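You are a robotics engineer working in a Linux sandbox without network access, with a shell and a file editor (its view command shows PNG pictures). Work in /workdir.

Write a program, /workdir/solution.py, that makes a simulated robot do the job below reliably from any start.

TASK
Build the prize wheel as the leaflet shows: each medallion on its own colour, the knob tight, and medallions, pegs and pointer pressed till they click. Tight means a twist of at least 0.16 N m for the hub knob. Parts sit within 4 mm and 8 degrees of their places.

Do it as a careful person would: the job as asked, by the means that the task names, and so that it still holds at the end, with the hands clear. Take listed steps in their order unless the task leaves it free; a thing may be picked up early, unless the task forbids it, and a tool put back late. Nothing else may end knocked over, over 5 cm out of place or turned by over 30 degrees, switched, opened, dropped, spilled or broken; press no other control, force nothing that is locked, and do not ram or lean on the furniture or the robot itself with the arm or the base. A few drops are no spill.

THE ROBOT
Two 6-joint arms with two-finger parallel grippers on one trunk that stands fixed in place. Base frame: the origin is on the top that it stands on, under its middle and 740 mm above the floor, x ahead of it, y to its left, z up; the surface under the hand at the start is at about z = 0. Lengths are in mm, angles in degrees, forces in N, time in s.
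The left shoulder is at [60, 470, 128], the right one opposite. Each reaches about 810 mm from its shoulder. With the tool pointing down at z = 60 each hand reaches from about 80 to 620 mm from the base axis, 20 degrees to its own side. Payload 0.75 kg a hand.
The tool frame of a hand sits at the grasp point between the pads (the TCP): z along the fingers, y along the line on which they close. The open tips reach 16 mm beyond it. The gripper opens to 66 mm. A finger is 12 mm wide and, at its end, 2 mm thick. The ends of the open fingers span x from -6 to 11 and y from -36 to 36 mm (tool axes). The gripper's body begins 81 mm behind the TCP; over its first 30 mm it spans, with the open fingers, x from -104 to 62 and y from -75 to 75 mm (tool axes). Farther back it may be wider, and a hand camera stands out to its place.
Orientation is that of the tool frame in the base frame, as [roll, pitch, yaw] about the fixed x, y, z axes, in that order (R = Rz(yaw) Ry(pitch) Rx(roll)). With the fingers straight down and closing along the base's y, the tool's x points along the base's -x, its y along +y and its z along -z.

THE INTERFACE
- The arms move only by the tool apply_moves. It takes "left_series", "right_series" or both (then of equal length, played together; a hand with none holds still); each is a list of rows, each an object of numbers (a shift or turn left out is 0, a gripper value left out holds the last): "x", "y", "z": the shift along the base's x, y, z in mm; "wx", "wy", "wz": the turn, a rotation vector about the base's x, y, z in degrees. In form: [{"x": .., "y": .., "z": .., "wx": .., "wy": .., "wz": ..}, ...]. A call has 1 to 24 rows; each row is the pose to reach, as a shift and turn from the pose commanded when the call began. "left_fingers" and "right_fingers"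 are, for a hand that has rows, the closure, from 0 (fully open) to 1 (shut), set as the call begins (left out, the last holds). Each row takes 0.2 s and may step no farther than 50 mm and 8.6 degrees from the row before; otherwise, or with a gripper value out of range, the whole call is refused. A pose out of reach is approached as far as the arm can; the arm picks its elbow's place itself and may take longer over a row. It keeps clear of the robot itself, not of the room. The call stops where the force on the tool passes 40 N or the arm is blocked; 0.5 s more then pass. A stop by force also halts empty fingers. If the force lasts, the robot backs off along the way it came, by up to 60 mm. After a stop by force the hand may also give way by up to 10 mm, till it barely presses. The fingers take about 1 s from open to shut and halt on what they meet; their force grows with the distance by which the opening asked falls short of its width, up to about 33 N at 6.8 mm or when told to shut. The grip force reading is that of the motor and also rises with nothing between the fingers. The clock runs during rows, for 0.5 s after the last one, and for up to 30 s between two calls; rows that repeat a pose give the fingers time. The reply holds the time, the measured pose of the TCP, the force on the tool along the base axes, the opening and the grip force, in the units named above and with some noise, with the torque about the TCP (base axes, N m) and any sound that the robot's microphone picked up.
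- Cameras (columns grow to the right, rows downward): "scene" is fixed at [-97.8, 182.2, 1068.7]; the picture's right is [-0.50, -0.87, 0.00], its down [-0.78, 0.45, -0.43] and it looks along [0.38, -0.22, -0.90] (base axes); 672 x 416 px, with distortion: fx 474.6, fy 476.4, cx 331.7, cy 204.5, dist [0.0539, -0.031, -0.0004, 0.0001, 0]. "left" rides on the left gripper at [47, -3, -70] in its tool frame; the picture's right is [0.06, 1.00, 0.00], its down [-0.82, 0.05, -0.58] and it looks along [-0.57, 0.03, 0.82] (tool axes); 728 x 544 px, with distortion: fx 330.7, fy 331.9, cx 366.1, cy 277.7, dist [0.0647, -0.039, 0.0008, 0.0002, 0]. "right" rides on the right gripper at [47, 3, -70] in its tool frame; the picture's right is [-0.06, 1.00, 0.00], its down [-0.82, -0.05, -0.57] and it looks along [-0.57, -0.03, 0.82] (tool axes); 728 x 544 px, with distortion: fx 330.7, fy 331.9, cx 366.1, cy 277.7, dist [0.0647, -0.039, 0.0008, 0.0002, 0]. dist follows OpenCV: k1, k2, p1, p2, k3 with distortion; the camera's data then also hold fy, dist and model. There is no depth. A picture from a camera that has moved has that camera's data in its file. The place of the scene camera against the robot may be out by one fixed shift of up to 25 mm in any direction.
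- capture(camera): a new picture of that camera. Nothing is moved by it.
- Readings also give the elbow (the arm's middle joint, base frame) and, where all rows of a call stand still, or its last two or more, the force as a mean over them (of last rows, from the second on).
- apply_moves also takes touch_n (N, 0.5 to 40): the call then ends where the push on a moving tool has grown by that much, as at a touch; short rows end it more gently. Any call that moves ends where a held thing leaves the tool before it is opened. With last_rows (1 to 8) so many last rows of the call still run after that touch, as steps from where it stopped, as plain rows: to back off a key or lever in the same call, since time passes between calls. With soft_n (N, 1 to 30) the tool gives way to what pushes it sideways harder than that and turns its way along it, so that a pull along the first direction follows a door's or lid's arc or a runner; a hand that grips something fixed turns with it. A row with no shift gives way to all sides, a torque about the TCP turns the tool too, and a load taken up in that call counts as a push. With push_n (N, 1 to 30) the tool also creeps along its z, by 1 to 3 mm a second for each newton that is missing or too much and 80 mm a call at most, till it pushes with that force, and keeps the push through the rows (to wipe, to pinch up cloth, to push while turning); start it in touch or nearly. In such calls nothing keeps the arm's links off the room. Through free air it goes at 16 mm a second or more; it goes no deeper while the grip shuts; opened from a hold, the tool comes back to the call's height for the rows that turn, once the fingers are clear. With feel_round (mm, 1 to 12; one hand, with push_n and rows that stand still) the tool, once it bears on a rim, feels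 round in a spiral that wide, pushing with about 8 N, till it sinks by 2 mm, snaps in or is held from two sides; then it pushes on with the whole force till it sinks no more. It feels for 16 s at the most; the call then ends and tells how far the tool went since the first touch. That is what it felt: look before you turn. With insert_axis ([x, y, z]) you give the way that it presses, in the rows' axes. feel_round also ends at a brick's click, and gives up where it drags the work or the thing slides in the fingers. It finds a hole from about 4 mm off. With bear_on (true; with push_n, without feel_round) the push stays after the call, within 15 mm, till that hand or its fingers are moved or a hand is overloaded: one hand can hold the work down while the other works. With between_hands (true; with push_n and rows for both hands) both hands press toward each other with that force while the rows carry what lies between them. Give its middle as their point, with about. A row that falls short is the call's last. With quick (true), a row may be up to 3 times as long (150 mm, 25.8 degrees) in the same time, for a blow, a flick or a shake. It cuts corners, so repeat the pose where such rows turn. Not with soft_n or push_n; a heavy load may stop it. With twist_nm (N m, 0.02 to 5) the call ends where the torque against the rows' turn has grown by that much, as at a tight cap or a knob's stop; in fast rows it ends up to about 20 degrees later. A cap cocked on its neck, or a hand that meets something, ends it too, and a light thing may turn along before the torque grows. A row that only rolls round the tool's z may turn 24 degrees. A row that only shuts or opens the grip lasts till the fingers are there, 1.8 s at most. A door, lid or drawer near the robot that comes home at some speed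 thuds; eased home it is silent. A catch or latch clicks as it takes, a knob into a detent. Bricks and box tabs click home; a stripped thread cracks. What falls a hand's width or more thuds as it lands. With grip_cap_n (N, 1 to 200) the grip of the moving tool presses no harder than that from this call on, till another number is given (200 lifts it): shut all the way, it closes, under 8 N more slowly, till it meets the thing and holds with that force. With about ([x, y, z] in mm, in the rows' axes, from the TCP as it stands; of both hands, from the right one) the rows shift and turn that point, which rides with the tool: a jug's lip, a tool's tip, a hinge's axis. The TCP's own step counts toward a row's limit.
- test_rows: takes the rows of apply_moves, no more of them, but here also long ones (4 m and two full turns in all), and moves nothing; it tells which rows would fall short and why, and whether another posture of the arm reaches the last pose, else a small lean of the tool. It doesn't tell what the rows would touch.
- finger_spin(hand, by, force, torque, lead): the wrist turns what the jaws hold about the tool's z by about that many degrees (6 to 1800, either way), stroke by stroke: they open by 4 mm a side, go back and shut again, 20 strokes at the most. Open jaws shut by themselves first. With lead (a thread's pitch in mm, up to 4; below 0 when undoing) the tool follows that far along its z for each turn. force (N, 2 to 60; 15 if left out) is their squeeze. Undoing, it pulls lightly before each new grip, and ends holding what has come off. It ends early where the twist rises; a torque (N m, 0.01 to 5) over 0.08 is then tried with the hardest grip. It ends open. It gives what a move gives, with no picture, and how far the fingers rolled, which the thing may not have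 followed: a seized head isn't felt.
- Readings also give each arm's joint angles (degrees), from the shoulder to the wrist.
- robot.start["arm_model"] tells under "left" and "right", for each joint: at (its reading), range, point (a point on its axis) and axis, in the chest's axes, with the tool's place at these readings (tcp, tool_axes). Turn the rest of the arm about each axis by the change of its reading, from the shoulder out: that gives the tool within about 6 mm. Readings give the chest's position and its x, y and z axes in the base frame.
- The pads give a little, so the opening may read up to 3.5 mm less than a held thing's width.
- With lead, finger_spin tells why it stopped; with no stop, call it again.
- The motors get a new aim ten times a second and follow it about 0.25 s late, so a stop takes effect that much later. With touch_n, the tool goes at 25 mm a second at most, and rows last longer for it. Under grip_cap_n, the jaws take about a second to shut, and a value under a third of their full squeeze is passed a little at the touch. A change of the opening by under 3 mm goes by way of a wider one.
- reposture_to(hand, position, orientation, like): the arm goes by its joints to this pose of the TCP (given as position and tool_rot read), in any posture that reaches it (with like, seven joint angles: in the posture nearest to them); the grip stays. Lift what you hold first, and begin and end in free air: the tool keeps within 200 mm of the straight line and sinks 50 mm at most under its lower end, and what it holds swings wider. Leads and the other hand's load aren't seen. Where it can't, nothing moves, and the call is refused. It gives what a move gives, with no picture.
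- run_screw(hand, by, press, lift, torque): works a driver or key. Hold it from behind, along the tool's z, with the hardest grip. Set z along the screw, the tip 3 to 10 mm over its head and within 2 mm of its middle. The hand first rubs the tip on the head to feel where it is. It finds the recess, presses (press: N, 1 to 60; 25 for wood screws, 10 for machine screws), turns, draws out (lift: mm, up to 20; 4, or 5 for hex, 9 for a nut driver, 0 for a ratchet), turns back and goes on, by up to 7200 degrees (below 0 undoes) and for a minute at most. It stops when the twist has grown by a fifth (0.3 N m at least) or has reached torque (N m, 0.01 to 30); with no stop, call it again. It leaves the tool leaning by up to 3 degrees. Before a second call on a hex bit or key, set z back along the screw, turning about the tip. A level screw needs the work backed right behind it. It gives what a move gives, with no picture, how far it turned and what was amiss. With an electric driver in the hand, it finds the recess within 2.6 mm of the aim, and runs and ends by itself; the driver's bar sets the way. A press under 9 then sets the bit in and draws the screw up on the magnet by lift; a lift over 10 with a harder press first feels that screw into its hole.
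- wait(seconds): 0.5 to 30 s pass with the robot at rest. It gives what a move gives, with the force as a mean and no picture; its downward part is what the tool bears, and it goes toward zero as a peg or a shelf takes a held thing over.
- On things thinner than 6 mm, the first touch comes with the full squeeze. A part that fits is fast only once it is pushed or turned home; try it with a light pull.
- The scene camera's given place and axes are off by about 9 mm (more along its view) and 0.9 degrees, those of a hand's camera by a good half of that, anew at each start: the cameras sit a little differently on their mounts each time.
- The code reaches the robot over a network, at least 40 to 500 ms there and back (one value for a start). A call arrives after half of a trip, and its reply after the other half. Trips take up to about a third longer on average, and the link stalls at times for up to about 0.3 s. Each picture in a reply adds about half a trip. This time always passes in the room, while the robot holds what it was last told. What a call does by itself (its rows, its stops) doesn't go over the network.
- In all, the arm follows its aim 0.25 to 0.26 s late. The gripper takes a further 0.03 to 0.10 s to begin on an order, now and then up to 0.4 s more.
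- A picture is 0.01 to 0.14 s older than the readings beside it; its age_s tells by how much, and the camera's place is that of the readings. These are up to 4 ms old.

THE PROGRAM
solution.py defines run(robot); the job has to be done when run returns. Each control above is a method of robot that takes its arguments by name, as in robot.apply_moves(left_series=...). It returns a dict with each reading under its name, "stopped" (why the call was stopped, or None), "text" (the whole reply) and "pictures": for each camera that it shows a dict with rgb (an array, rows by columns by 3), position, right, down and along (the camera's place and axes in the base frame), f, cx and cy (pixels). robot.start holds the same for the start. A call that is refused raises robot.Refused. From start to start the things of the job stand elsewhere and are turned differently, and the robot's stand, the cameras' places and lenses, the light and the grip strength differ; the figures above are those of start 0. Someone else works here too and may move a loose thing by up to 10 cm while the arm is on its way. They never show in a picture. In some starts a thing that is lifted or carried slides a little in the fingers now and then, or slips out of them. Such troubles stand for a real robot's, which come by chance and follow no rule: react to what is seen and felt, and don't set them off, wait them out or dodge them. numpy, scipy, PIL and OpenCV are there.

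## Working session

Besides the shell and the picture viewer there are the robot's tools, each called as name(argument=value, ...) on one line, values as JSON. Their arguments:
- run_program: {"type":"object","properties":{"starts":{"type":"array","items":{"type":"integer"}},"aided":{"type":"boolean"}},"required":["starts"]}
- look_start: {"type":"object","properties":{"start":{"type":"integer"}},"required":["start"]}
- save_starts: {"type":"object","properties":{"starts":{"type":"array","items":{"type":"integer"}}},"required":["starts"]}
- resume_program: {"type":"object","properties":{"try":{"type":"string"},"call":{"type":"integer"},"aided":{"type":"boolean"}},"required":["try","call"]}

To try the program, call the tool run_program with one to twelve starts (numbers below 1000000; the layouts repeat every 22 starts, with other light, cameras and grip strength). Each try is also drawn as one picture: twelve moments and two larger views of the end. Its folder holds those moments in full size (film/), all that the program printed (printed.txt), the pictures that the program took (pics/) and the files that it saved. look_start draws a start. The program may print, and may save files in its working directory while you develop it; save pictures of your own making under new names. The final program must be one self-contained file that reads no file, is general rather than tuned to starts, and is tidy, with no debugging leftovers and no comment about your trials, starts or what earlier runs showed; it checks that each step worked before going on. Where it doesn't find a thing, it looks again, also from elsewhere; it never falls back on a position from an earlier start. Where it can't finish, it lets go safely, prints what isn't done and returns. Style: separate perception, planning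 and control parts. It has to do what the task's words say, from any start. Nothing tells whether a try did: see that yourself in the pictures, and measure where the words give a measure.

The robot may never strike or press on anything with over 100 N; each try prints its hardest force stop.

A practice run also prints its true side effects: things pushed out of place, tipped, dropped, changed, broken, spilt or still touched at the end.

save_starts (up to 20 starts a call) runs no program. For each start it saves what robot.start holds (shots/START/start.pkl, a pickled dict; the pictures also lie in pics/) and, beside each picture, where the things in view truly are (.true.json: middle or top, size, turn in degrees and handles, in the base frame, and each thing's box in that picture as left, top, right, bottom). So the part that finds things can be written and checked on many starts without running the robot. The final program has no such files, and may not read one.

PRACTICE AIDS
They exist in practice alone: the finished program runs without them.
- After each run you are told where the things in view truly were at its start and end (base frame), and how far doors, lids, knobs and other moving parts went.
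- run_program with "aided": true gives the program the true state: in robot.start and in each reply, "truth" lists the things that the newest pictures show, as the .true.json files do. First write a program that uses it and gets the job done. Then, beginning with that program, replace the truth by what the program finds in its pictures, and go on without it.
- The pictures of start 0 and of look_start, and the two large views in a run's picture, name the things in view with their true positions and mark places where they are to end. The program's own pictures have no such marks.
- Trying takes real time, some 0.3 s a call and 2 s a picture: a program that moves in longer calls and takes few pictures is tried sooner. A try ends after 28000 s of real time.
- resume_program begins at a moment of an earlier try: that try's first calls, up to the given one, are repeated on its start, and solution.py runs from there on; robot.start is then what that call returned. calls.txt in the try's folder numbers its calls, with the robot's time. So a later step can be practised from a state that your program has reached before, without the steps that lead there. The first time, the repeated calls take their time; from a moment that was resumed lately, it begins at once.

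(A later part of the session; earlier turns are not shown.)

View /workdir/out/ends.png

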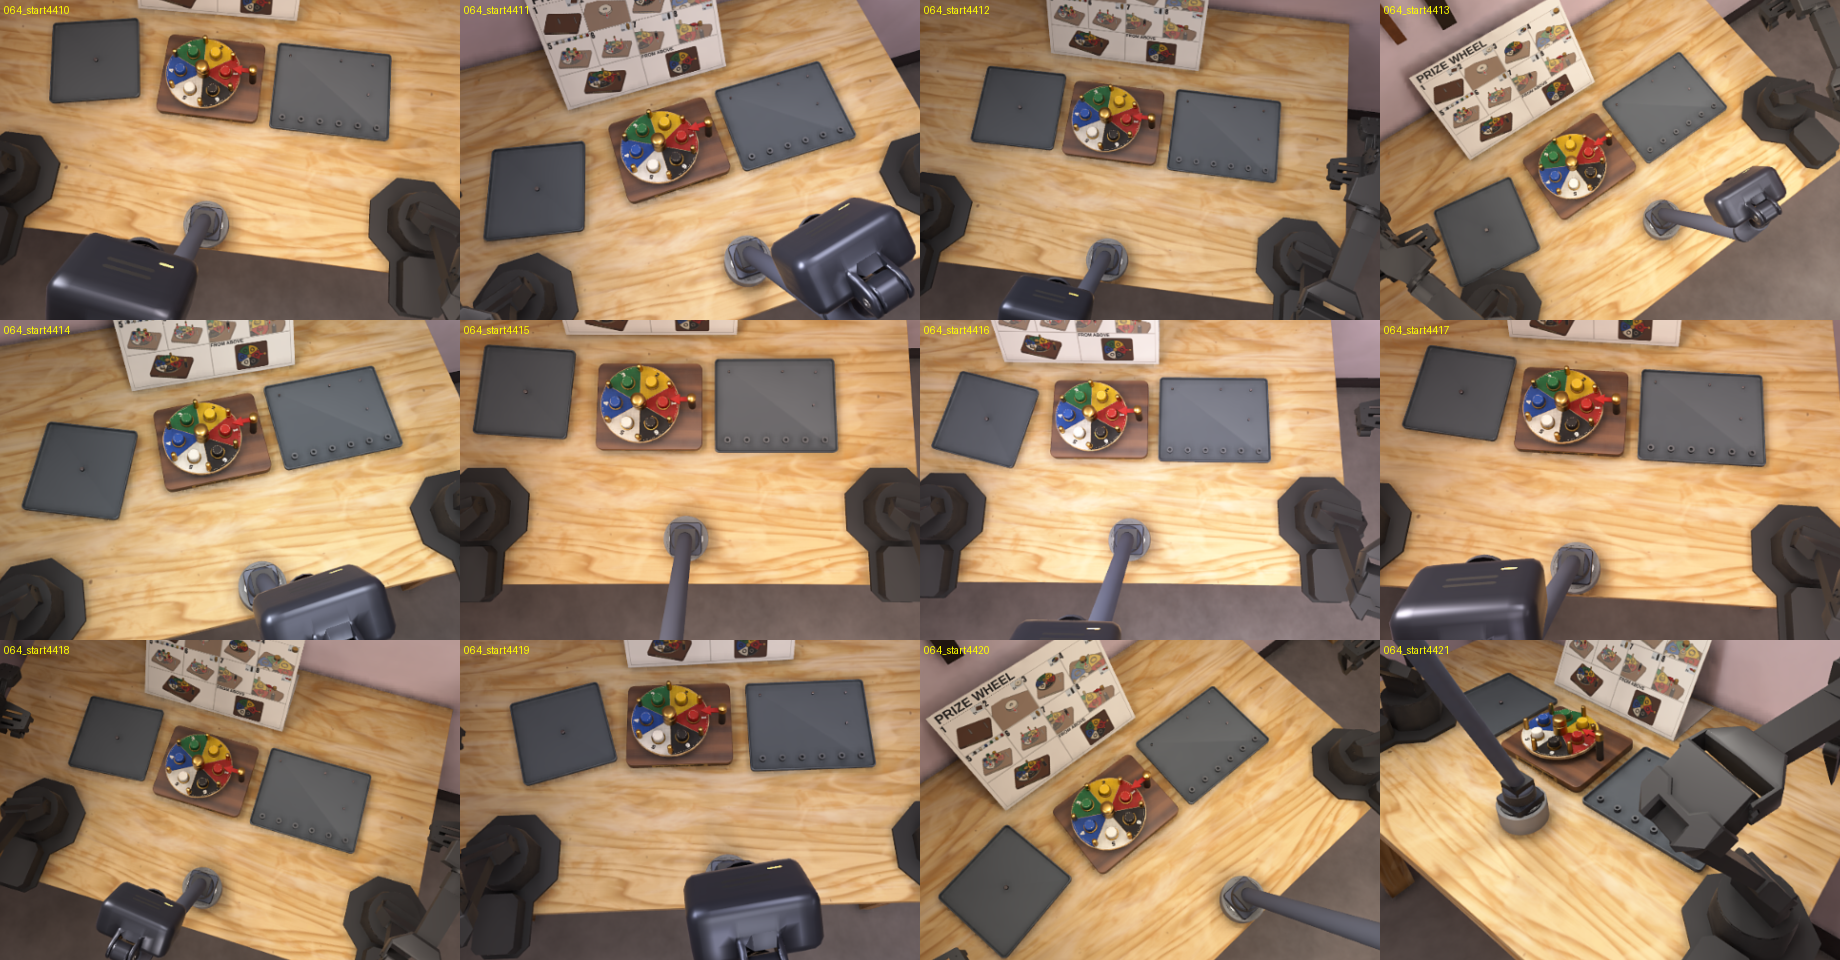

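View /workdir/out/a1.png

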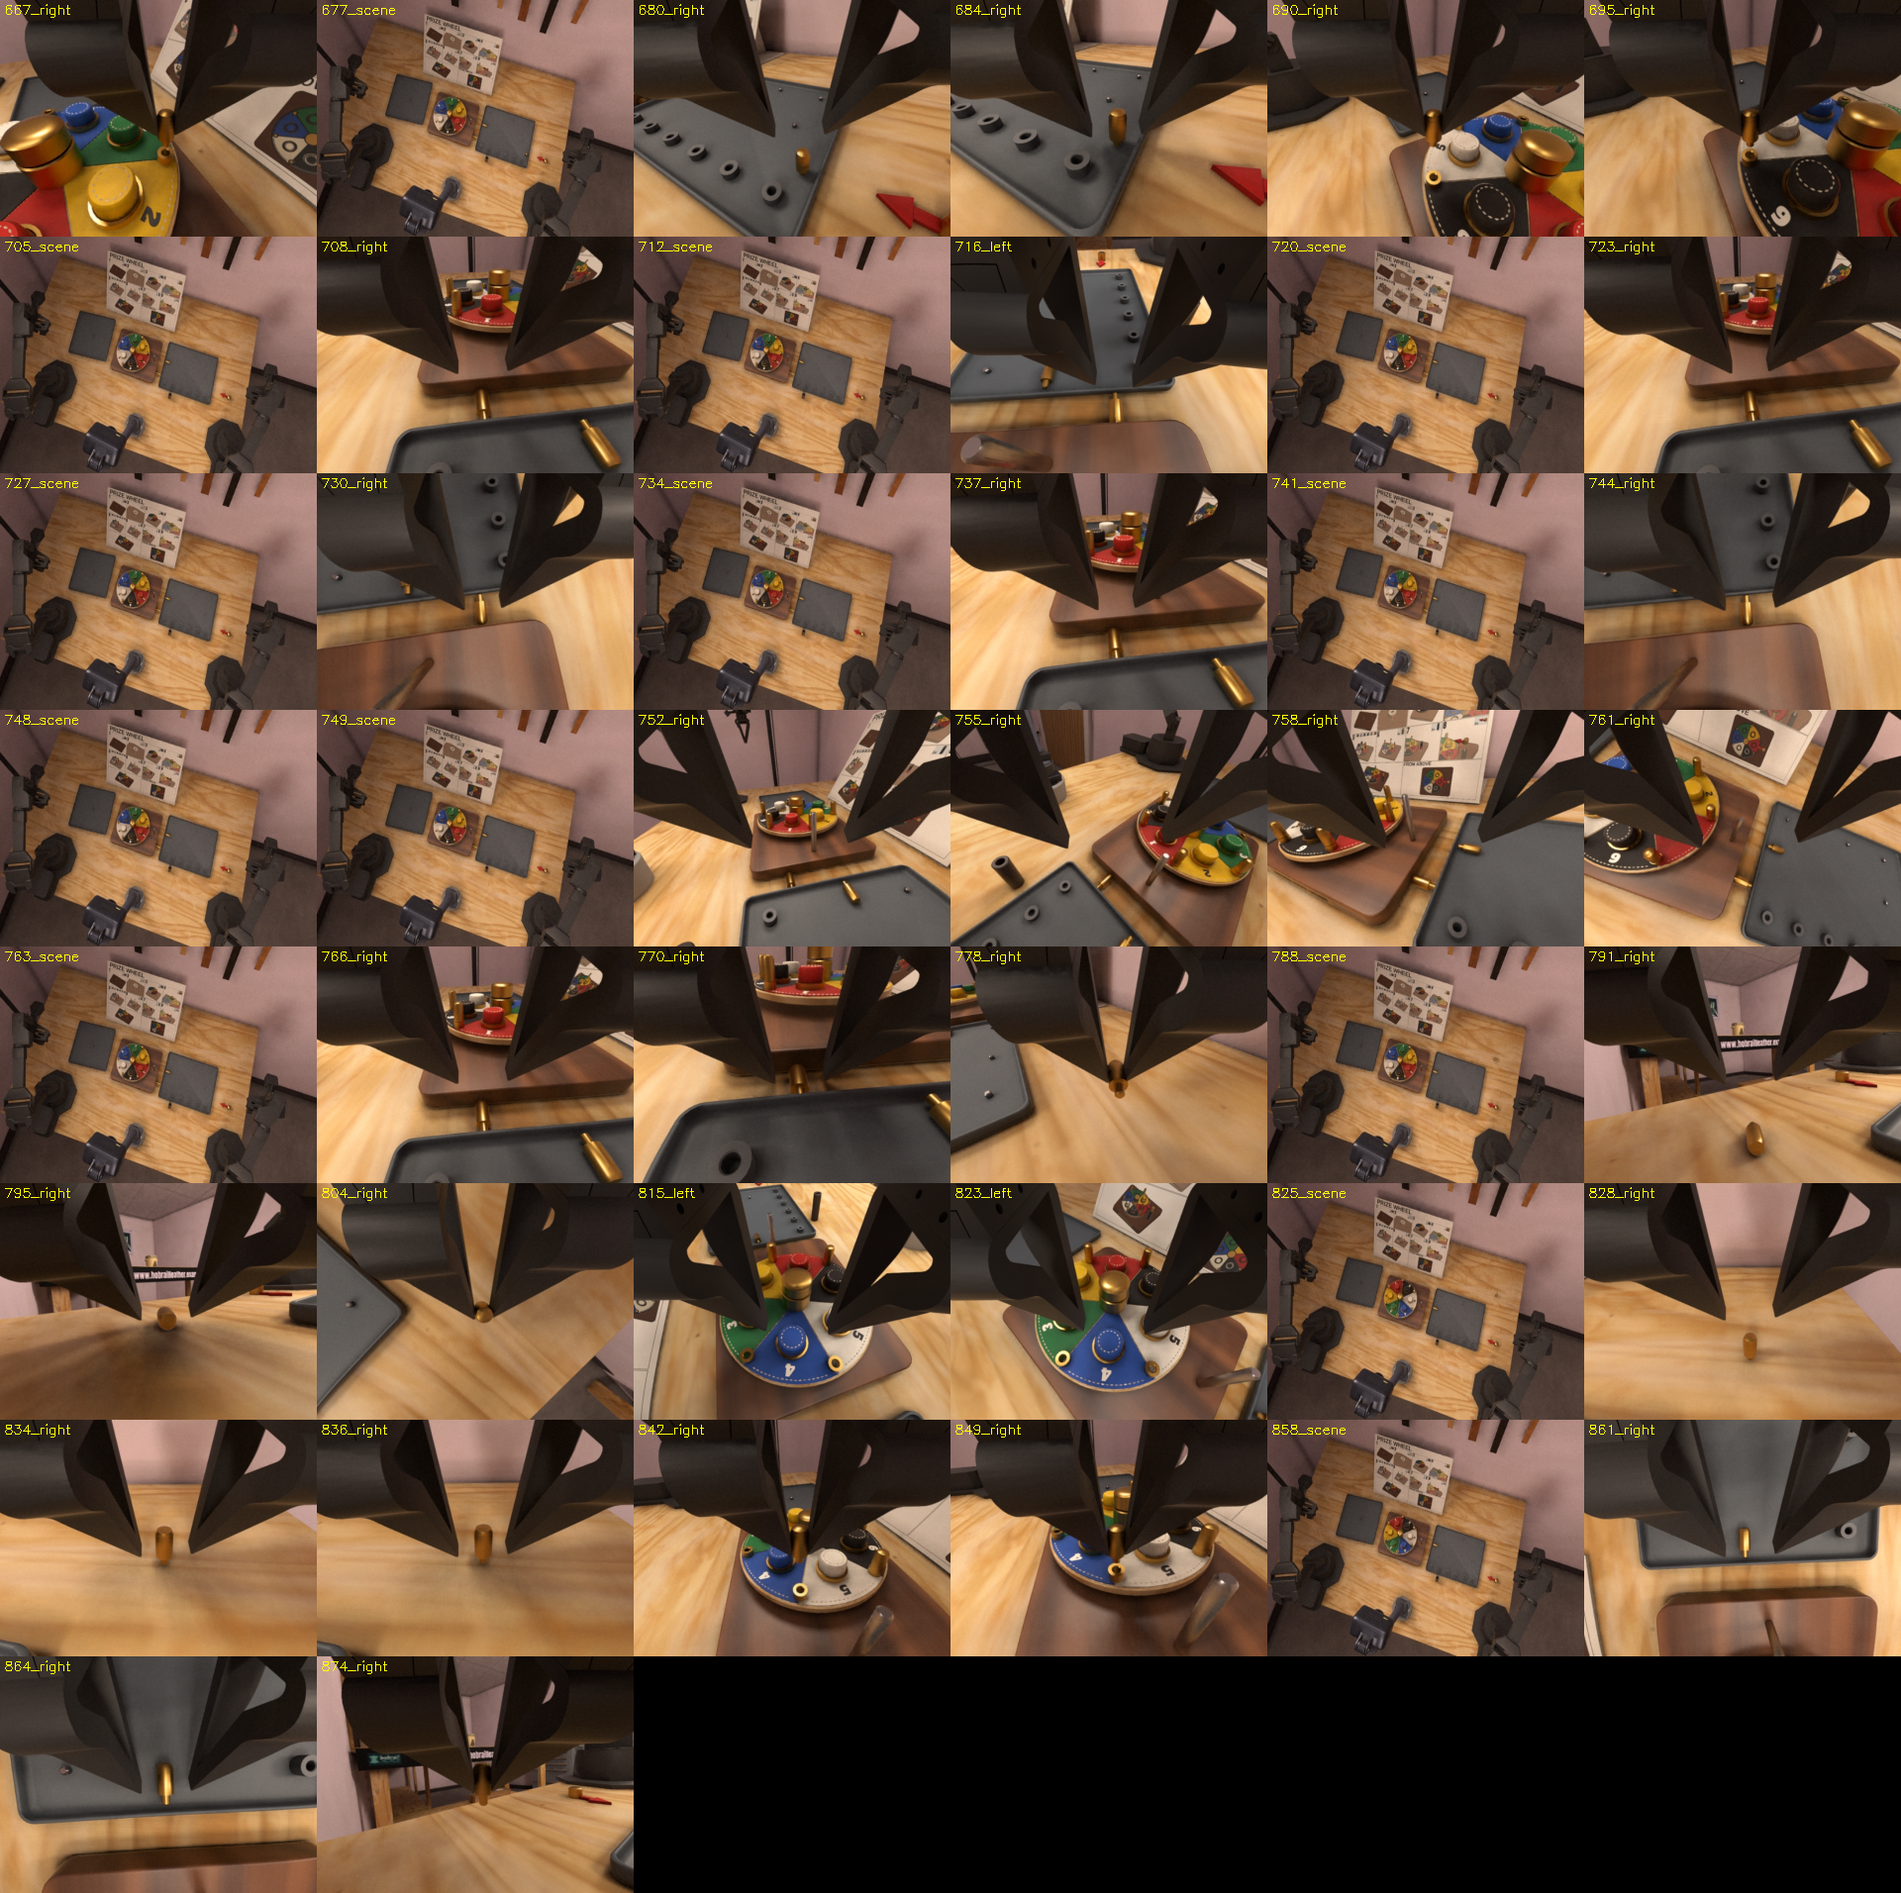

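```bash
cd /workdir; python3 - <<'E'
import cv2,glob,numpy as np
ims=[]
for run,ns in (('064_start4413',[688,696,698,706,709,717,722,724,737,740,742,758,764]),('064_start4415',[851,855,859,866,870,872,875,885,892,896,904,908,910,925,930,935])):
    for n in ns:
        im=cv2.imread(glob.glob('runs/%s/pics/%d_*.png'%(run,n))[0])[::-1,::-1][250:450,280:450]
        im=cv2.resize(np.uint8(255*(im/255.)**.65),None,fx=1.4,fy=1.4,interpolation=cv2.INTER_CUBIC)
        cv2.putText(im,'%s %d'%(run[-4:],n),(3,14),0,.5,(0,255,255),1); ims.append(im)
    while len(ims)%8: ims.append(ims[0]*0)
cv2.imwrite('out/a.png',np.vstack([np.hstack(ims[i:i+8]) for i in range(0,len(ims),8)]))
E
sed -n 690,720p runs/064_start4413/calls.txt | cut -c1-200; sed -n '/def settle/,$p' src/h_control.py
```

```text
690 1290.3 s capture
691 1293.2 s apply_moves
692 1293.3 s capture
693 1295.2 s apply_moves
694 1296.6 s apply_moves
695 1298.0 s apply_moves
696 1299.4 s apply_moves
697 1300.8 s apply_moves
698 1302.3 s apply_moves
699 1303.7 s apply_moves
700 1305.1 s apply_moves
701 1306.5 s apply_moves
702 1308.0 s apply_moves
703 1309.4 s apply_moves
704 1310.8 s apply_moves
705 1312.2 s apply_moves
706 1313.5 s apply_moves
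707 1315.7 s apply_moves
708 1315.8 s capture
709 1318.1 s apply_moves
710 1319.5 s apply_moves
711 1331.2 s apply_moves
712 1333.5 s apply_moves
713 1333.6 s capture
714 1335.7 s apply_moves
715 1337.9 s apply_moves
716 1339.3 s apply_moves
717 1340.7 s apply_moves
718 1341.6 s apply_moves
719 1343.2 s apply_moves
720 1344.6 s apply_moves
    def settle(self, goal, tolerance=np.inf, point=GRIP):
        """Brings a point of the tool to rest within a tolerance of where it is in a nearby pose."""
        joints, mended, heights = self.posture(goal), np.zeros(6), []
        for attempt in range(8):
            self.shake(self.rig.order(joints))
            error = carry(self.tool, point) - carry(goal, point)
            miss, heights = length(error * [1, 1, .3]), [*heights[-2:], error[2]]
            trace("settle", error)  # DEV
            propped = len(heights) > 2 and min(heights) > 3 and np.ptp(heights) < 1
            if propped or attempt > 2 and miss > 3.5:
                self.command = self.command - mended
                raise Setback(f"the {self.side} hand does not get to its place")
            self.shakes += 1
            mending = (self.joints - joints) / min(self.shakes + .6, 5)
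            self.command, mended = self.command + mending, mended + mending
            if miss < tolerance * (1 + attempt / 6):
                break

    def travel(self, goal, space, load=np.zeros((0, 4)), **options):
        body = np.vstack([hand_body(round(options.get("opening", self.opening))), load])
        self.follow(route(self.linkage, self.joints, goal, space, body), **options)

    def glide(self, goal, stride=15.0, **options):
        """Moves the tool straight to a pose."""
        self.follow([self.posture(tool) for tool in line(self.tool, goal, stride)], **options)

    def rise(self, height, **options):
        """Moves the tool straight up, as far as the arm reaches."""
        path = map(self.linkage.solve, line(self.tool, lifted(self.linkage, self.tool, height), 12))
        self.follow([joints for joints in path if joints is not None], **options)

    def over(self, goal, height):
        """The pose, so high over a goal, from which `sink` leads to it."""
        reach = length((carry(goal, GRIP) - self.linkage.shoulder)[:2])
        return self.linkage.tool(self.posture(goal) - self.SHOULDER * np.degrees(height / reach))

    def sink(self, depth, force, free=0.0):
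        """Moves the hand down (or up) till it has gone so far, pushes so hard, or something clicks.

        Only the shoulder moves, so friction holds the other joints true. The first `free` mm are
        known to be clear. Returns the way that is left."""
        reach, friction = self.reach, self.friction(self.joints)[1]
        way, aim, clicks = np.sign(depth), self.tip[2] - depth, self.clicks
        for _ in range(16):
            left = way * (self.tip[2] - aim)
            push = way * (self.command - self.balance)[1] - friction
            spare = .2 + force * reach / self.STIFFNESS - max(push, 0)
            trace("sink", left, push * self.STIFFNESS / reach)  # DEV
            if left < .8 or spare < .1 or self.clicks > clicks:
                break
            stride = min(np.degrees(left / reach), np.degrees(free / reach) + min(spare, .6))
            turn, free = way * (max(-push, 0) + max(stride, .15)) * self.SHOULDER, 0
            self.play([self.command + turn * share for share in (.33, .66, 1, 1)])
        return left

    def grip(self):
        self.play([self.command], opening=0)
        self.play([self.command] * 2)

    def relax(self):
        """Ceases to push."""
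        self.play(joint_line(self.linkage, self.command, self.balance, 12, 3))

    def release(self, opening):
        self.relax()
        self.play([self.command] * 4, opening=opening)

    def spin(self, angle):
        """Turns the hand clockwise about its own axis."""
        turns = np.linspace(0, angle, int(abs(angle) / 20) + 2)[1:, None]
        self.play(list(self.command + turns * self.SPIN))

    def look(self):
        view = View(self.robot.capture(camera=self.side)["pictures"][self.side])
        view.rig, view.joints = self.rig, self.readings
        view.pose = self.rig.camera(self.readings)
        trace("look", self, view)  # DEV
        return view

    def mask(self, view):
        for outline in Fingers(self.opening).sides:
            view.hide(carry(self.tool, outline), 3)
        return view
```

View /workdir/out/a.png

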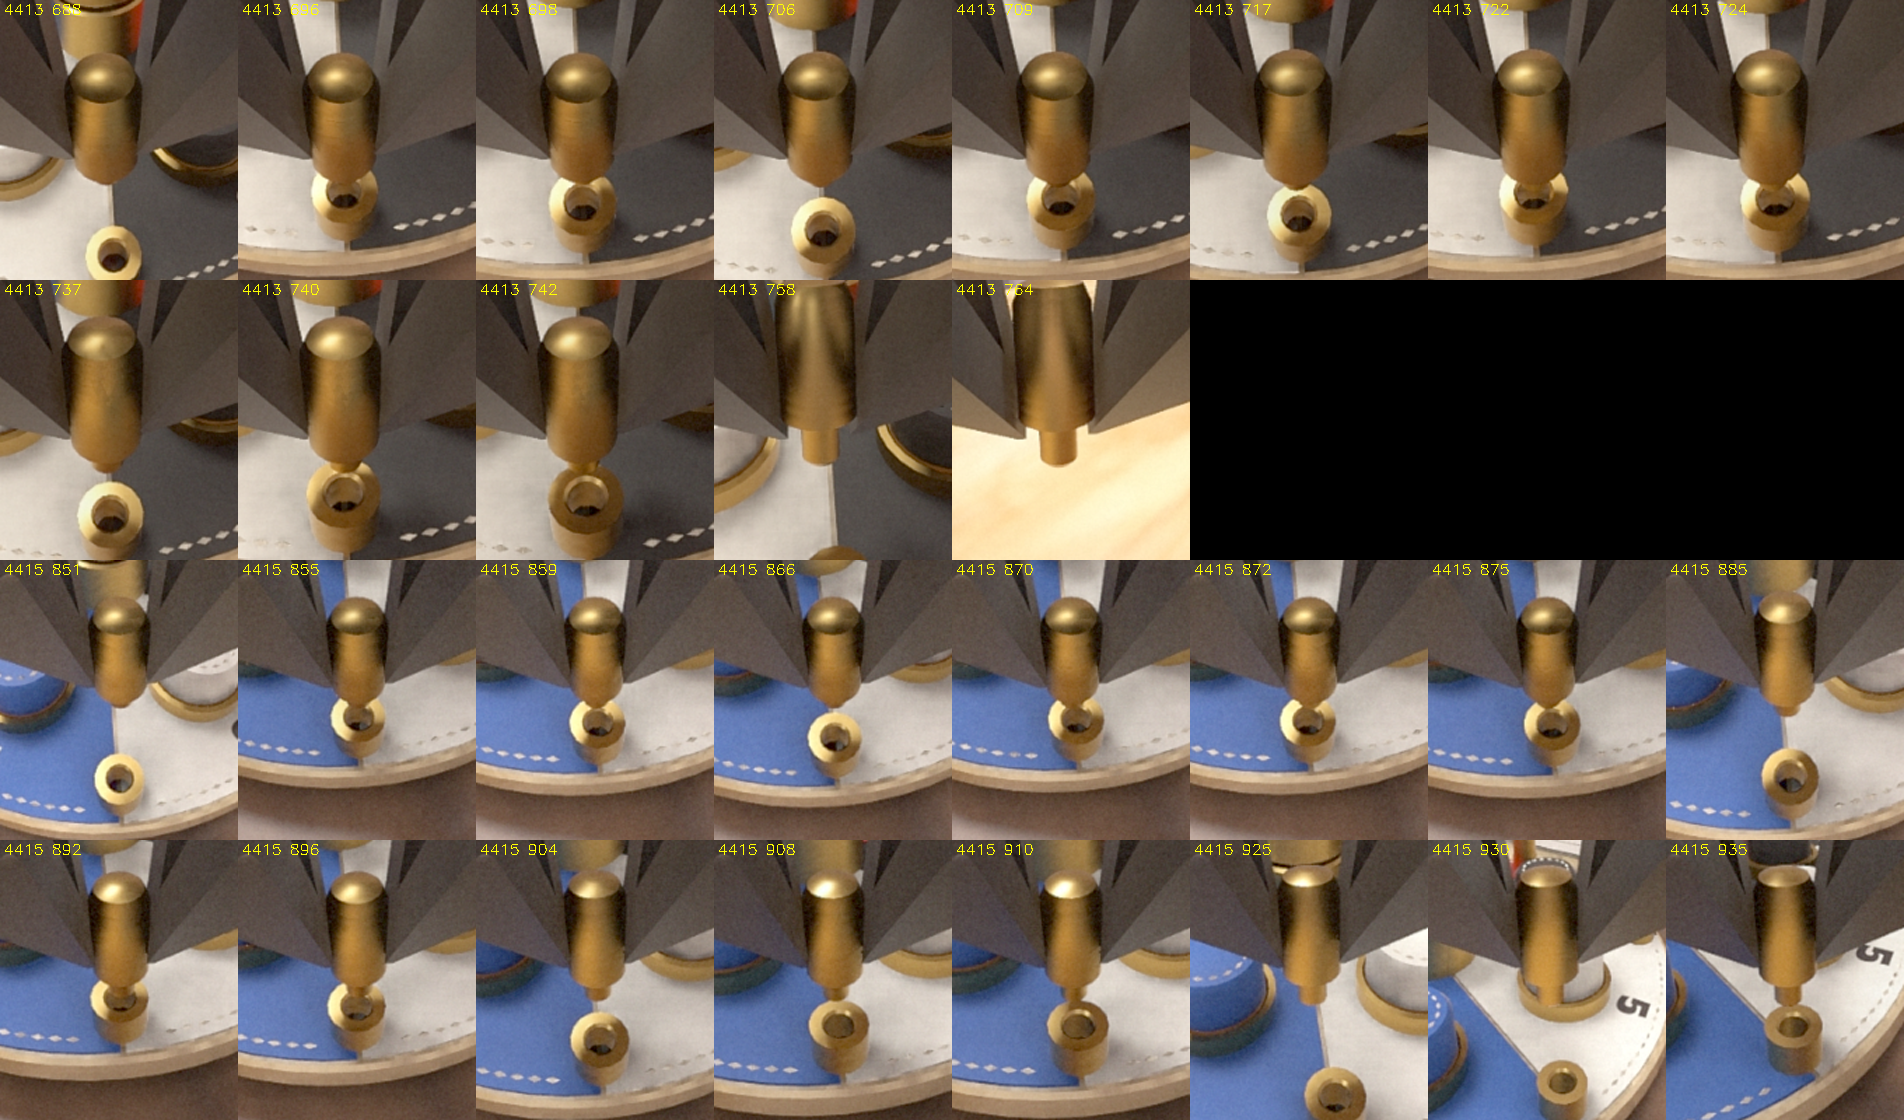

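run_program(starts=[4400,4401,4402,4403,4404,4405,4406,4407,4408,4409])

```text
start 4400: the program ran to its end; ended at 1572 s after 780 calls; force stops 0; side effects: none; picture: runs/065_start4400/film.png
truly, at the start (base frame, mm): wheel base middle [358.0, 40.0, 45.0], turned -90.0 degrees; nylon bearing middle [386.0, -299.0, 10.0], turned 112.0 degrees; prize wheel middle [373.0, 316.0, 20.0], turned -60.0 degrees; long spacer middle [495.0, 57.0, 29.0], turned -103.0 degrees; red medallion middle [165.0, -375.0, 11.0], turned -103.0 degrees; yellow medallion middle [366.0, -188.0, 15.0], turned -4.0 degrees; green medallion middle [407.0, -472.0, 11.0], turned 142.0 degrees; blue medallion middle [276.0, -468.0, 11.0], turned 102.0 degrees; white medallion middle [347.0, -471.0, 11.0], turned -126.0 degrees; hub knob middle [156.0, -165.0, 9.0], turned -68.0 degrees; black medallion middle [190.0, -267.0, 11.0], turned 89.0 degrees; brass peg middle [500.0, 141.0, 15.0], turned -75.0 degrees; brass peg middle [189.0, -424.0, 15.0], turned -10.0 degrees; brass peg middle [152.0, -117.0, 15.0], turned 141.0 degrees; brass peg middle [448.0, -316.0, 19.0], turned 136.0 degrees; brass peg middle [516.0, -355.0, 15.0], turned -59.0 degrees
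truly, at the end (base frame, mm): wheel base middle [358.0, 40.0, 45.0], turned -90.0 degrees; prize wheel middle [358.0, 60.0, 50.0], turned -89.0 degrees; long spacer middle [358.0, -61.0, 51.0], turned -119.0 degrees; red medallion middle [360.0, 5.0, 53.0], turned 61.0 degrees; yellow medallion middle [406.0, 34.0, 53.0], turned 40.0 degrees; green medallion middle [405.0, 89.0, 53.0], turned -3.0 degrees; blue medallion middle [357.0, 115.0, 53.0], turned -31.0 degrees; white medallion middle [310.0, 87.0, 53.0], turned -110.0 degrees; hub knob middle [358.0, 60.0, 76.0], turned -132.0 degrees; black medallion middle [311.0, 32.0, 53.0], turned 88.0 degrees; brass peg middle [401.0, -9.0, 59.0], turned 43.0 degrees; brass peg middle [277.0, 58.0, 58.0], turned -70.0 degrees; brass peg middle [440.0, 62.0, 58.0], turned -83.0 degrees; brass peg middle [397.0, 132.0, 58.0], turned -28.0 degrees; brass peg middle [316.0, 130.0, 58.0], turned 119.0 degrees; brass peg middle [319.0, -11.0, 59.0], turned 114.0 degrees
the knob is twisted tight with 0.48 N m
the pointer is 0.1 degrees off its place
the prize wheel is built

start 4401: the program ran to its end; ended at 2090 s after 910 calls; force stops 0; side effects: none; picture: runs/065_start4401/film.png
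truly, at the start (base frame, mm): wheel base middle [308.0, 90.0, 45.0], turned -90.0 degrees; nylon bearing middle [103.0, -151.0, 6.0], turned -12.0 degrees; prize wheel middle [309.0, 386.0, 20.0], turned -88.0 degrees; long spacer middle [324.0, -435.0, 29.0], turned -50.0 degrees; red medallion middle [380.0, -335.0, 15.0], turned 51.0 degrees; yellow medallion middle [245.0, -124.0, 15.0], turned -147.0 degrees; green medallion middle [474.0, -148.0, 11.0], turned -18.0 degrees; blue medallion middle [330.0, -295.0, 15.0], turned 13.0 degrees; white medallion middle [464.0, 2.0, 11.0], turned 39.0 degrees; hub knob middle [467.0, -315.0, 9.0], turned -123.0 degrees; black medallion middle [457.0, -256.0, 11.0], turned -13.0 degrees; brass peg middle [240.0, -222.0, 19.0], turned 144.0 degrees; brass peg middle [454.0, -41.0, 15.0], turned 8.0 degrees; brass peg middle [135.0, -32.0, 15.0], turned 103.0 degrees; brass peg middle [255.0, -319.0, 10.0], turned 104.0 degrees; brass peg middle [215.0, -307.0, 10.0], turned -123.0 degrees
truly, at the end (base frame, mm): wheel base middle [308.0, 90.0, 45.0], turned -90.0 degrees; prize wheel middle [308.0, 109.0, 50.0], turned -92.0 degrees; long spacer middle [309.0, -13.0, 51.0], turned 11.0 degrees; red medallion middle [306.0, 54.0, 53.0], turned 65.0 degrees; yellow medallion middle [354.0, 80.0, 53.0], turned -106.0 degrees; green medallion middle [357.0, 135.0, 53.0], turned 159.0 degrees; blue medallion middle [310.0, 164.0, 53.0], turned 176.0 degrees; white medallion middle [261.0, 139.0, 53.0], turned 79.0 degrees; hub knob middle [308.0, 110.0, 76.0], turned -150.0 degrees; black medallion middle [259.0, 84.0, 53.0], turned -15.0 degrees; brass peg middle [346.0, 37.0, 58.0], turned -128.0 degrees; brass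 peg middle [264.0, 40.0, 58.0], turned -7.0 degrees; brass peg middle [226.0, 112.0, 58.0], turned 41.0 degrees; brass peg middle [352.0, 179.0, 58.0], turned 60.0 degrees; brass peg middle [270.0, 182.0, 58.0], turned -140.0 degrees; brass peg middle [390.0, 106.0, 58.0], turned -37.0 degrees
the knob is twisted tight with 0.33 N m
setback: the right hand does not get to its place
the pointer is 1.9 degrees off its place
the prize wheel is built

start 4402: the program ran to its end; ended at 1518 s after 843 calls; force stops 0; side effects: none; picture: runs/065_start4402/film.png
truly, at the start (base frame, mm): wheel base middle [266.0, -22.0, 45.0], turned -90.0 degrees; nylon bearing middle [344.0, -530.0, 6.0], turned -73.0 degrees; prize wheel middle [261.0, 300.0, 20.0], turned -95.0 degrees; long spacer middle [116.0, -252.0, 29.0], turned -9.0 degrees; red medallion middle [233.0, -313.0, 15.0], turned 5.0 degrees; yellow medallion middle [67.0, -190.0, 11.0], turned -25.0 degrees; green medallion middle [417.0, -236.0, 11.0], turned 171.0 degrees; blue medallion middle [414.0, -50.0, 11.0], turned -163.0 degrees; white medallion middle [306.0, -305.0, 15.0], turned -5.0 degrees; hub knob middle [412.0, -183.0, 9.0], turned -72.0 degrees; black medallion middle [343.0, -223.0, 15.0], turned 38.0 degrees; brass peg middle [125.0, -125.0, 15.0], turned 129.0 degrees; brass peg middle [408.0, -302.0, 15.0], turned 82.0 degrees; brass peg middle [309.0, -346.0, 19.0], turned -171.0 degrees; brass peg middle [232.0, -376.0, 19.0], turned 102.0 degrees; brass peg middle [204.0, -233.0, 19.0], turned -141.0 degrees
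truly, at the end (base frame, mm): wheel base middle [237.0, 16.0, 45.0], turned -89.0 degrees; prize wheel middle [237.0, 36.0, 50.0], turned -91.0 degrees; long spacer middle [238.0, -87.0, 51.0], turned -23.0 degrees; red medallion middle [236.0, -19.0, 53.0], turned 64.0 degrees; yellow medallion middle [284.0, 7.0, 53.0], turned -11.0 degrees; green medallion middle [285.0, 62.0, 53.0], turned -158.0 degrees; blue medallion middle [238.0, 91.0, 53.0], turned -121.0 degrees; white medallion middle [190.0, 64.0, 53.0], turned 66.0 degrees; hub knob middle [236.0, 36.0, 76.0], turned -8.0 degrees; black medallion middle [188.0, 9.0, 53.0], turned 66.0 degrees; brass peg middle [318.0, 34.0, 58.0], turned 143.0 degrees; brass peg middle [155.0, 38.0, 58.0], turned 159.0 degrees; brass peg middle [279.0, 106.0, 58.0], turned -82.0 degrees; brass peg middle [197.0, 108.0, 58.0], turned 134.0 degrees; brass peg middle [276.0, -36.0, 58.0], turned -98.0 degrees; brass peg middle [194.0, -34.0, 59.0], turned 106.0 degrees
setback: something was moved during the calibration
the knob is twisted tight with 0.31 N m
the pointer is 0.1 degrees off its place
the prize wheel is built

start 4403: the program ran to its end; ended at 1542 s after 796 calls; force stops 0; side effects: none; picture: runs/065_start4403/film.png
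truly, at the start (base frame, mm): wheel base middle [308.0, 90.0, 45.0], turned -90.0 degrees; nylon bearing middle [104.0, -197.0, 6.0], turned -117.0 degrees; prize wheel middle [356.0, 352.0, 20.0], turned -75.0 degrees; long spacer middle [120.0, -289.0, 29.0], turned 77.0 degrees; red medallion middle [183.0, -385.0, 11.0], turned -129.0 degrees; yellow medallion middle [466.0, -330.0, 11.0], turned 96.0 degrees; green medallion middle [454.0, -392.0, 11.0], turned -32.0 degrees; blue medallion middle [246.0, -252.0, 15.0], turned -169.0 degrees; white medallion middle [456.0, -14.0, 11.0], turned 53.0 degrees; hub knob middle [404.0, -278.0, 13.0], turned -123.0 degrees; black medallion middle [455.0, -181.0, 11.0], turned -79.0 degrees; brass peg middle [322.0, -231.0, 19.0], turned -89.0 degrees; brass peg middle [419.0, -196.0, 19.0], turned 101.0 degrees; brass peg middle [466.0, -65.0, 15.0], turned 64.0 degrees; brass peg middle [458.0, -234.0, 15.0], turned -94.0 degrees; brass peg middle [371.0, -381.0, 15.0], turned -147.0 degrees
truly, at the end (base frame, mm): wheel base middle [308.0, 90.0, 45.0], turned -90.0 degrees; prize wheel middle [309.0, 110.0, 50.0], turned -90.0 degrees; long spacer middle [308.0, -12.0, 51.0], turned 62.0 degrees; red medallion middle [309.0, 55.0, 53.0], turned 67.0 degrees; yellow medallion middle [356.0, 83.0, 53.0], turned 169.0 degrees; green medallion middle [356.0, 138.0, 53.0], turned -138.0 degrees; blue medallion middle [308.0, 165.0, 53.0], turned 56.0 degrees; white medallion middle [261.0, 137.0, 53.0], turned 54.0 degrees; hub knob middle [308.0, 110.0, 76.0], turned -147.0 degrees; black medallion middle [261.0, 82.0, 53.0], turned -20.0 degrees; brass peg middle [390.0, 110.0, 58.0], turned -58.0 degrees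; brass peg middle [227.0, 109.0, 58.0], turned 164.0 degrees; brass peg middle [268.0, 39.0, 58.0], turned 109.0 degrees; brass peg middle [267.0, 180.0, 58.0], turned 177.0 degrees; brass peg middle [349.0, 181.0, 58.0], turned 126.0 degrees; brass peg middle [350.0, 40.0, 59.0], turned 139.0 degrees
the knob is twisted tight with 0.29 N m
the pointer is 0.3 degrees off its place
the prize wheel is built

start 4404: the program ran to its end; ended at 1568 s after 850 calls; force stops 0; side effects: none; picture: runs/065_start4404/film.png
truly, at the start (base frame, mm): wheel base middle [358.0, 40.0, 45.0], turned -90.0 degrees; nylon bearing middle [363.0, -352.0, 10.0], turned -90.0 degrees; prize wheel middle [375.0, 344.0, 20.0], turned -98.0 degrees; long spacer middle [499.0, -54.0, 29.0], turned 54.0 degrees; red medallion middle [525.0, -303.0, 11.0], turned 142.0 degrees; yellow medallion middle [132.0, -207.0, 11.0], turned -17.0 degrees; green medallion middle [192.0, -277.0, 11.0], turned -15.0 degrees; white medallion middle [417.0, -272.0, 15.0], turned -133.0 degrees; hub knob middle [425.0, -508.0, 9.0], turned -30.0 degrees; black medallion middle [505.0, -185.0, 11.0], turned 34.0 degrees; brass peg middle [326.0, -126.0, 19.0], turned -79.0 degrees; brass peg middle [166.0, -160.0, 15.0], turned -86.0 degrees; brass peg middle [523.0, -253.0, 15.0], turned -77.0 degrees; brass peg middle [335.0, -164.0, 19.0], turned 126.0 degrees; brass peg middle [307.0, -356.0, 19.0], turned 60.0 degrees; brass peg middle [425.0, -437.0, 15.0], turned 150.0 degrees
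truly, at the end (base frame, mm): wheel base middle [358.0, 40.0, 45.0], turned -90.0 degrees; prize wheel middle [358.0, 60.0, 50.0], turned -89.0 degrees; long spacer middle [357.0, -62.0, 51.0], turned 69.0 degrees; red medallion middle [359.0, 5.0, 53.0], turned -128.0 degrees; yellow medallion middle [406.0, 33.0, 53.0], turned 14.0 degrees; green medallion middle [405.0, 88.0, 53.0], turned 135.0 degrees; blue medallion middle [357.0, 115.0, 53.0], turned 91.0 degrees; white medallion middle [310.0, 86.0, 53.0], turned 168.0 degrees; hub knob middle [358.0, 60.0, 76.0], turned -28.0 degrees; black medallion middle [311.0, 31.0, 53.0], turned 94.0 degrees; brass peg middle [277.0, 58.0, 58.0], turned -153.0 degrees; brass peg middle [398.0, 131.0, 58.0], turned -172.0 degrees; brass peg middle [319.0, -12.0, 58.0], turned -150.0 degrees; brass peg middle [316.0, 129.0, 58.0], turned 51.0 degrees; brass peg middle [401.0, -11.0, 58.0], turned 150.0 degrees; brass peg middle [440.0, 61.0, 58.0], turned -94.0 degrees
the knob is twisted tight with 0.36 N m
the pointer is 0.9 degrees off its place
the prize wheel is built

start 4405: the program ran to its end; ended at 2042 s after 1073 calls; force stops 0; side effects: none; picture: runs/065_start4405/film.png
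truly, at the start (base frame, mm): wheel base middle [308.0, 90.0, 45.0], turned -90.0 degrees; nylon bearing middle [328.0, -412.0, 6.0], turned 49.0 degrees; prize wheel middle [324.0, 401.0, 20.0], turned -67.0 degrees; long spacer middle [274.0, -215.0, 33.0], turned -10.0 degrees; red medallion middle [276.0, -120.0, 15.0], turned 20.0 degrees; yellow medallion middle [482.0, -236.0, 11.0], turned 26.0 degrees; green medallion middle [134.0, -96.0, 11.0], turned -98.0 degrees; blue medallion middle [171.0, -349.0, 11.0], turned -51.0 degrees; white medallion middle [289.0, -169.0, 15.0], turned 162.0 degrees; hub knob middle [391.0, -130.0, 13.0], turned -30.0 degrees; black medallion middle [471.0, -143.0, 11.0], turned -140.0 degrees; brass peg middle [136.0, -221.0, 15.0], turned 109.0 degrees; brass peg middle [216.0, -210.0, 10.0], turned 149.0 degrees; brass peg middle [311.0, -253.0, 19.0], turned 61.0 degrees; brass peg middle [283.0, -295.0, 19.0], turned 86.0 degrees; brass peg middle [141.0, -290.0, 15.0], turned -33.0 degrees
truly, at the end (base frame, mm): wheel base middle [308.0, 90.0, 45.0], turned -90.0 degrees; prize wheel middle [309.0, 110.0, 50.0], turned -90.0 degrees; long spacer middle [308.0, -11.0, 51.0], turned 7.0 degrees; red medallion middle [309.0, 55.0, 53.0], turned 37.0 degrees; yellow medallion middle [357.0, 83.0, 53.0], turned 146.0 degrees; green medallion middle [356.0, 138.0, 53.0], turned 54.0 degrees; blue medallion middle [308.0, 165.0, 53.0], turned 35.0 degrees; white medallion middle [261.0, 137.0, 53.0], turned 73.0 degrees; hub knob middle [308.0, 110.0, 76.0], turned -70.0 degrees; black medallion middle [261.0, 82.0, 53.0], turned 146.0 degrees; brass peg middle [349.0, 181.0, 58.0], turned -56.0 degrees; brass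 peg middle [350.0, 39.0, 58.0], turned 133.0 degrees; brass peg middle [267.0, 180.0, 58.0], turned -77.0 degrees; brass peg middle [391.0, 110.0, 58.0], turned -32.0 degrees; brass peg middle [227.0, 109.0, 58.0], turned -75.0 degrees; brass peg middle [268.0, 38.0, 59.0], turned 115.0 degrees
the knob is twisted tight with 0.35 N m
setback: the peg does not go in
setback: the peg has swivelled in the hand
setback: the peg has swivelled in the hand
the pointer is 0.4 degrees off its place
the prize wheel is built

start 4406: the program ran to its end; ended at 1966 s after 924 calls; force stops 0; side effects: none; picture: runs/065_start4406/film.png
truly, at the start (base frame, mm): wheel base middle [368.0, 43.0, 45.0], turned -87.0 degrees; nylon bearing middle [363.0, -352.0, 10.0], turned -90.0 degrees; prize wheel middle [353.0, 342.0, 20.0], turned -99.0 degrees; long spacer middle [397.0, -228.0, 33.0], turned -127.0 degrees; red medallion middle [432.0, -463.0, 11.0], turned -12.0 degrees; yellow medallion middle [430.0, -179.0, 15.0], turned 14.0 degrees; green medallion middle [497.0, -196.0, 11.0], turned 29.0 degrees; blue medallion middle [516.0, -374.0, 11.0], turned 68.0 degrees; white medallion middle [142.0, -230.0, 11.0], turned -21.0 degrees; hub knob middle [237.0, -467.0, 9.0], turned -124.0 degrees; black medallion middle [140.0, -140.0, 11.0], turned -151.0 degrees; brass peg middle [280.0, -303.0, 19.0], turned -9.0 degrees; brass peg middle [273.0, -354.0, 19.0], turned -84.0 degrees; brass peg middle [272.0, -266.0, 10.0], turned -89.0 degrees; brass peg middle [431.0, -282.0, 19.0], turned 73.0 degrees; brass peg middle [521.0, -259.0, 15.0], turned 156.0 degrees
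truly, at the end (base frame, mm): wheel base middle [368.0, 43.0, 45.0], turned -87.0 degrees; prize wheel middle [367.0, 63.0, 50.0], turned -87.0 degrees; long spacer middle [374.0, -58.0, 51.0], turned -109.0 degrees; red medallion middle [370.0, 8.0, 53.0], turned 82.0 degrees; yellow medallion middle [416.0, 38.0, 53.0], turned 78.0 degrees; green medallion middle [413.0, 93.0, 53.0], turned -137.0 degrees; blue medallion middle [363.0, 118.0, 53.0], turned 31.0 degrees; white medallion middle [318.0, 87.0, 53.0], turned -122.0 degrees; hub knob middle [367.0, 63.0, 76.0], turned -99.0 degrees; black medallion middle [321.0, 32.0, 53.0], turned 62.0 degrees; brass peg middle [449.0, 68.0, 58.0], turned 38.0 degrees; brass peg middle [285.0, 58.0, 58.0], turned -6.0 degrees; brass peg middle [322.0, 131.0, 59.0], turned -151.0 degrees; brass peg middle [412.0, -5.0, 58.0], turned 134.0 degrees; brass peg middle [330.0, -10.0, 58.0], turned -126.0 degrees; brass peg middle [404.0, 136.0, 58.0], turned 33.0 degrees
the knob is twisted tight with 0.33 N m
setback: the green medallion is not where it was seen
the pointer is 0.2 degrees off its place
the prize wheel is built

start 4407: the program ran to its end; ended at 1510 s after 786 calls; force stops 0; side effects: none; picture: runs/065_start4407/film.png
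truly, at the start (base frame, mm): wheel base middle [358.0, 40.0, 45.0], turned -90.0 degrees; nylon bearing middle [529.0, -441.0, 6.0], turned 155.0 degrees; prize wheel middle [408.0, 336.0, 20.0], turned -73.0 degrees; long spacer middle [463.0, -344.0, 33.0], turned 28.0 degrees; red medallion middle [198.0, -354.0, 11.0], turned 22.0 degrees; yellow medallion middle [202.0, -177.0, 11.0], turned -141.0 degrees; green medallion middle [211.0, -430.0, 11.0], turned 5.0 degrees; blue medallion middle [213.0, -291.0, 11.0], turned -86.0 degrees; white medallion middle [529.0, -342.0, 11.0], turned 79.0 degrees; hub knob middle [411.0, -438.0, 9.0], turned -152.0 degrees; black medallion middle [344.0, -251.0, 15.0], turned 64.0 degrees; brass peg middle [175.0, -275.0, 15.0], turned 107.0 degrees; brass peg middle [506.0, -208.0, 15.0], turned 89.0 degrees; brass peg middle [204.0, -56.0, 15.0], turned 162.0 degrees; brass peg middle [318.0, -201.0, 19.0], turned 32.0 degrees; brass peg middle [355.0, -415.0, 15.0], turned 141.0 degrees
truly, at the end (base frame, mm): wheel base middle [358.0, 39.0, 45.0], turned -90.0 degrees; prize wheel middle [359.0, 59.0, 50.0], turned -91.0 degrees; long spacer middle [358.0, -63.0, 51.0], turned 75.0 degrees; red medallion middle [358.0, 4.0, 53.0], turned 83.0 degrees; yellow medallion middle [406.0, 31.0, 53.0], turned -125.0 degrees; green medallion middle [407.0, 86.0, 53.0], turned 35.0 degrees; blue medallion middle [359.0, 114.0, 53.0], turned 153.0 degrees; white medallion middle [311.0, 87.0, 53.0], turned -26.0 degrees; hub knob middle [358.0, 59.0, 76.0], turned 140.0 degrees; black medallion middle [311.0, 32.0, 53.0], turned 94.0 degrees; brass peg middle [277.0, 60.0, 58.0], turned -42.0 degrees; brass peg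 middle [400.0, 129.0, 58.0], turned -14.0 degrees; brass peg middle [316.0, -11.0, 58.0], turned 44.0 degrees; brass peg middle [319.0, 131.0, 58.0], turned -101.0 degrees; brass peg middle [441.0, 58.0, 58.0], turned -9.0 degrees; brass peg middle [398.0, -12.0, 58.0], turned 111.0 degrees
the knob is twisted tight with 0.40 N m
the pointer is 0.2 degrees off its place
the prize wheel is built

start 4408: the program ran to its end; ended at 2294 s after 1038 calls; force stops 0; side effects: none; picture: runs/065_start4408/film.png
truly, at the start (base frame, mm): wheel base middle [358.0, 90.0, 45.0], turned -90.0 degrees; nylon bearing middle [131.0, -274.0, 6.0], turned -103.0 degrees; prize wheel middle [365.0, 389.0, 20.0], turned -72.0 degrees; long spacer middle [438.0, -167.0, 33.0], turned -62.0 degrees; red medallion middle [267.0, -407.0, 11.0], turned 162.0 degrees; yellow medallion middle [506.0, 101.0, 11.0], turned -173.0 degrees; green medallion middle [388.0, -88.0, 15.0], turned -81.0 degrees; blue medallion middle [506.0, -30.0, 11.0], turned 1.0 degrees; white medallion middle [353.0, -275.0, 15.0], turned 88.0 degrees; hub knob middle [526.0, -202.0, 9.0], turned -43.0 degrees; black medallion middle [186.0, -199.0, 11.0], turned 162.0 degrees; brass peg middle [314.0, -135.0, 19.0], turned 58.0 degrees; brass peg middle [289.0, -305.0, 19.0], turned -13.0 degrees; brass peg middle [341.0, -171.0, 19.0], turned -20.0 degrees; brass peg middle [462.0, -299.0, 19.0], turned -161.0 degrees; brass peg middle [515.0, -123.0, 15.0], turned -37.0 degrees
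truly, at the end (base frame, mm): wheel base middle [358.0, 90.0, 45.0], turned -90.0 degrees; prize wheel middle [359.0, 110.0, 50.0], turned -89.0 degrees; long spacer middle [358.0, -12.0, 51.0], turned -47.0 degrees; red medallion middle [360.0, 55.0, 53.0], turned -122.0 degrees; yellow medallion middle [407.0, 83.0, 53.0], turned -157.0 degrees; green medallion middle [406.0, 138.0, 53.0], turned 86.0 degrees; blue medallion middle [358.0, 165.0, 53.0], turned 167.0 degrees; white medallion middle [311.0, 136.0, 53.0], turned 28.0 degrees; hub knob middle [358.0, 110.0, 76.0], turned -110.0 degrees; black medallion middle [312.0, 81.0, 53.0], turned 88.0 degrees; brass peg middle [401.0, 39.0, 58.0], turned 86.0 degrees; brass peg middle [317.0, 179.0, 58.0], turned -104.0 degrees; brass peg middle [440.0, 111.0, 58.0], turned 137.0 degrees; brass peg middle [399.0, 181.0, 58.0], turned -25.0 degrees; brass peg middle [319.0, 38.0, 58.0], turned 24.0 degrees; brass peg middle [276.0, 108.0, 58.0], turned -168.0 degrees
setback: the bearing is not where it was seen
the knob is twisted tight with 0.32 N m
setback: the peg does not go in
the pointer is 0.1 degrees off its place
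the prize wheel is built

start 4409: the program ran to its end; ended at 1575 s after 836 calls; force stops 0; side effects: none; picture: runs/065_start4409/film.png
truly, at the start (base frame, mm): wheel base middle [358.0, 40.0, 45.0], turned -90.0 degrees; nylon bearing middle [525.0, -264.0, 6.0], turned -80.0 degrees; prize wheel middle [402.0, 326.0, 20.0], turned -65.0 degrees; long spacer middle [423.0, -185.0, 33.0], turned -31.0 degrees; red medallion middle [135.0, -229.0, 11.0], turned 104.0 degrees; yellow medallion middle [211.0, -148.0, 11.0], turned -112.0 degrees; green medallion middle [507.0, -172.0, 11.0], turned -48.0 degrees; blue medallion middle [342.0, -159.0, 15.0], turned -120.0 degrees; white medallion middle [507.0, -108.0, 11.0], turned -99.0 degrees; hub knob middle [206.0, -465.0, 9.0], turned -16.0 degrees; black medallion middle [380.0, -359.0, 15.0], turned 130.0 degrees; brass peg middle [321.0, -100.0, 7.0], turned 174.0 degrees; brass peg middle [513.0, -348.0, 15.0], turned -113.0 degrees; brass peg middle [373.0, -233.0, 19.0], turned 106.0 degrees; brass peg middle [165.0, -275.0, 15.0], turned -13.0 degrees; red pointer middle [178.0, -359.0, 10.0], turned -93.0 degrees
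truly, at the end (base frame, mm): wheel base middle [359.0, 40.0, 45.0], turned -90.0 degrees; prize wheel middle [359.0, 59.0, 50.0], turned -90.0 degrees; long spacer middle [358.0, -62.0, 51.0], turned -15.0 degrees; red medallion middle [359.0, 4.0, 53.0], turned 120.0 degrees; yellow medallion middle [407.0, 32.0, 53.0], turned -80.0 degrees; green medallion middle [406.0, 87.0, 53.0], turned 133.0 degrees; blue medallion middle [359.0, 114.0, 53.0], turned 45.0 degrees; white medallion middle [311.0, 86.0, 53.0], turned -174.0 degrees; hub knob middle [359.0, 60.0, 76.0], turned -10.0 degrees; black medallion middle [312.0, 31.0, 53.0], turned 101.0 degrees; brass peg middle [317.0, 129.0, 58.0], turned 35.0 degrees; brass peg middle [319.0, -12.0, 58.0], turned -54.0 degrees; brass peg middle [399.0, 130.0, 58.0], turned -121.0 degrees; brass peg middle [441.0, 60.0, 58.0], turned -40.0 degrees; brass peg middle [400.0, -11.0, 58.0], turned 168.0 degrees; brass peg middle [277.0, 59.0, 58.0], turned 33.0 degrees
the knob is twisted tight with 0.37 N m
the pointer is 0.4 degrees off its place
the prize wheel is built
```

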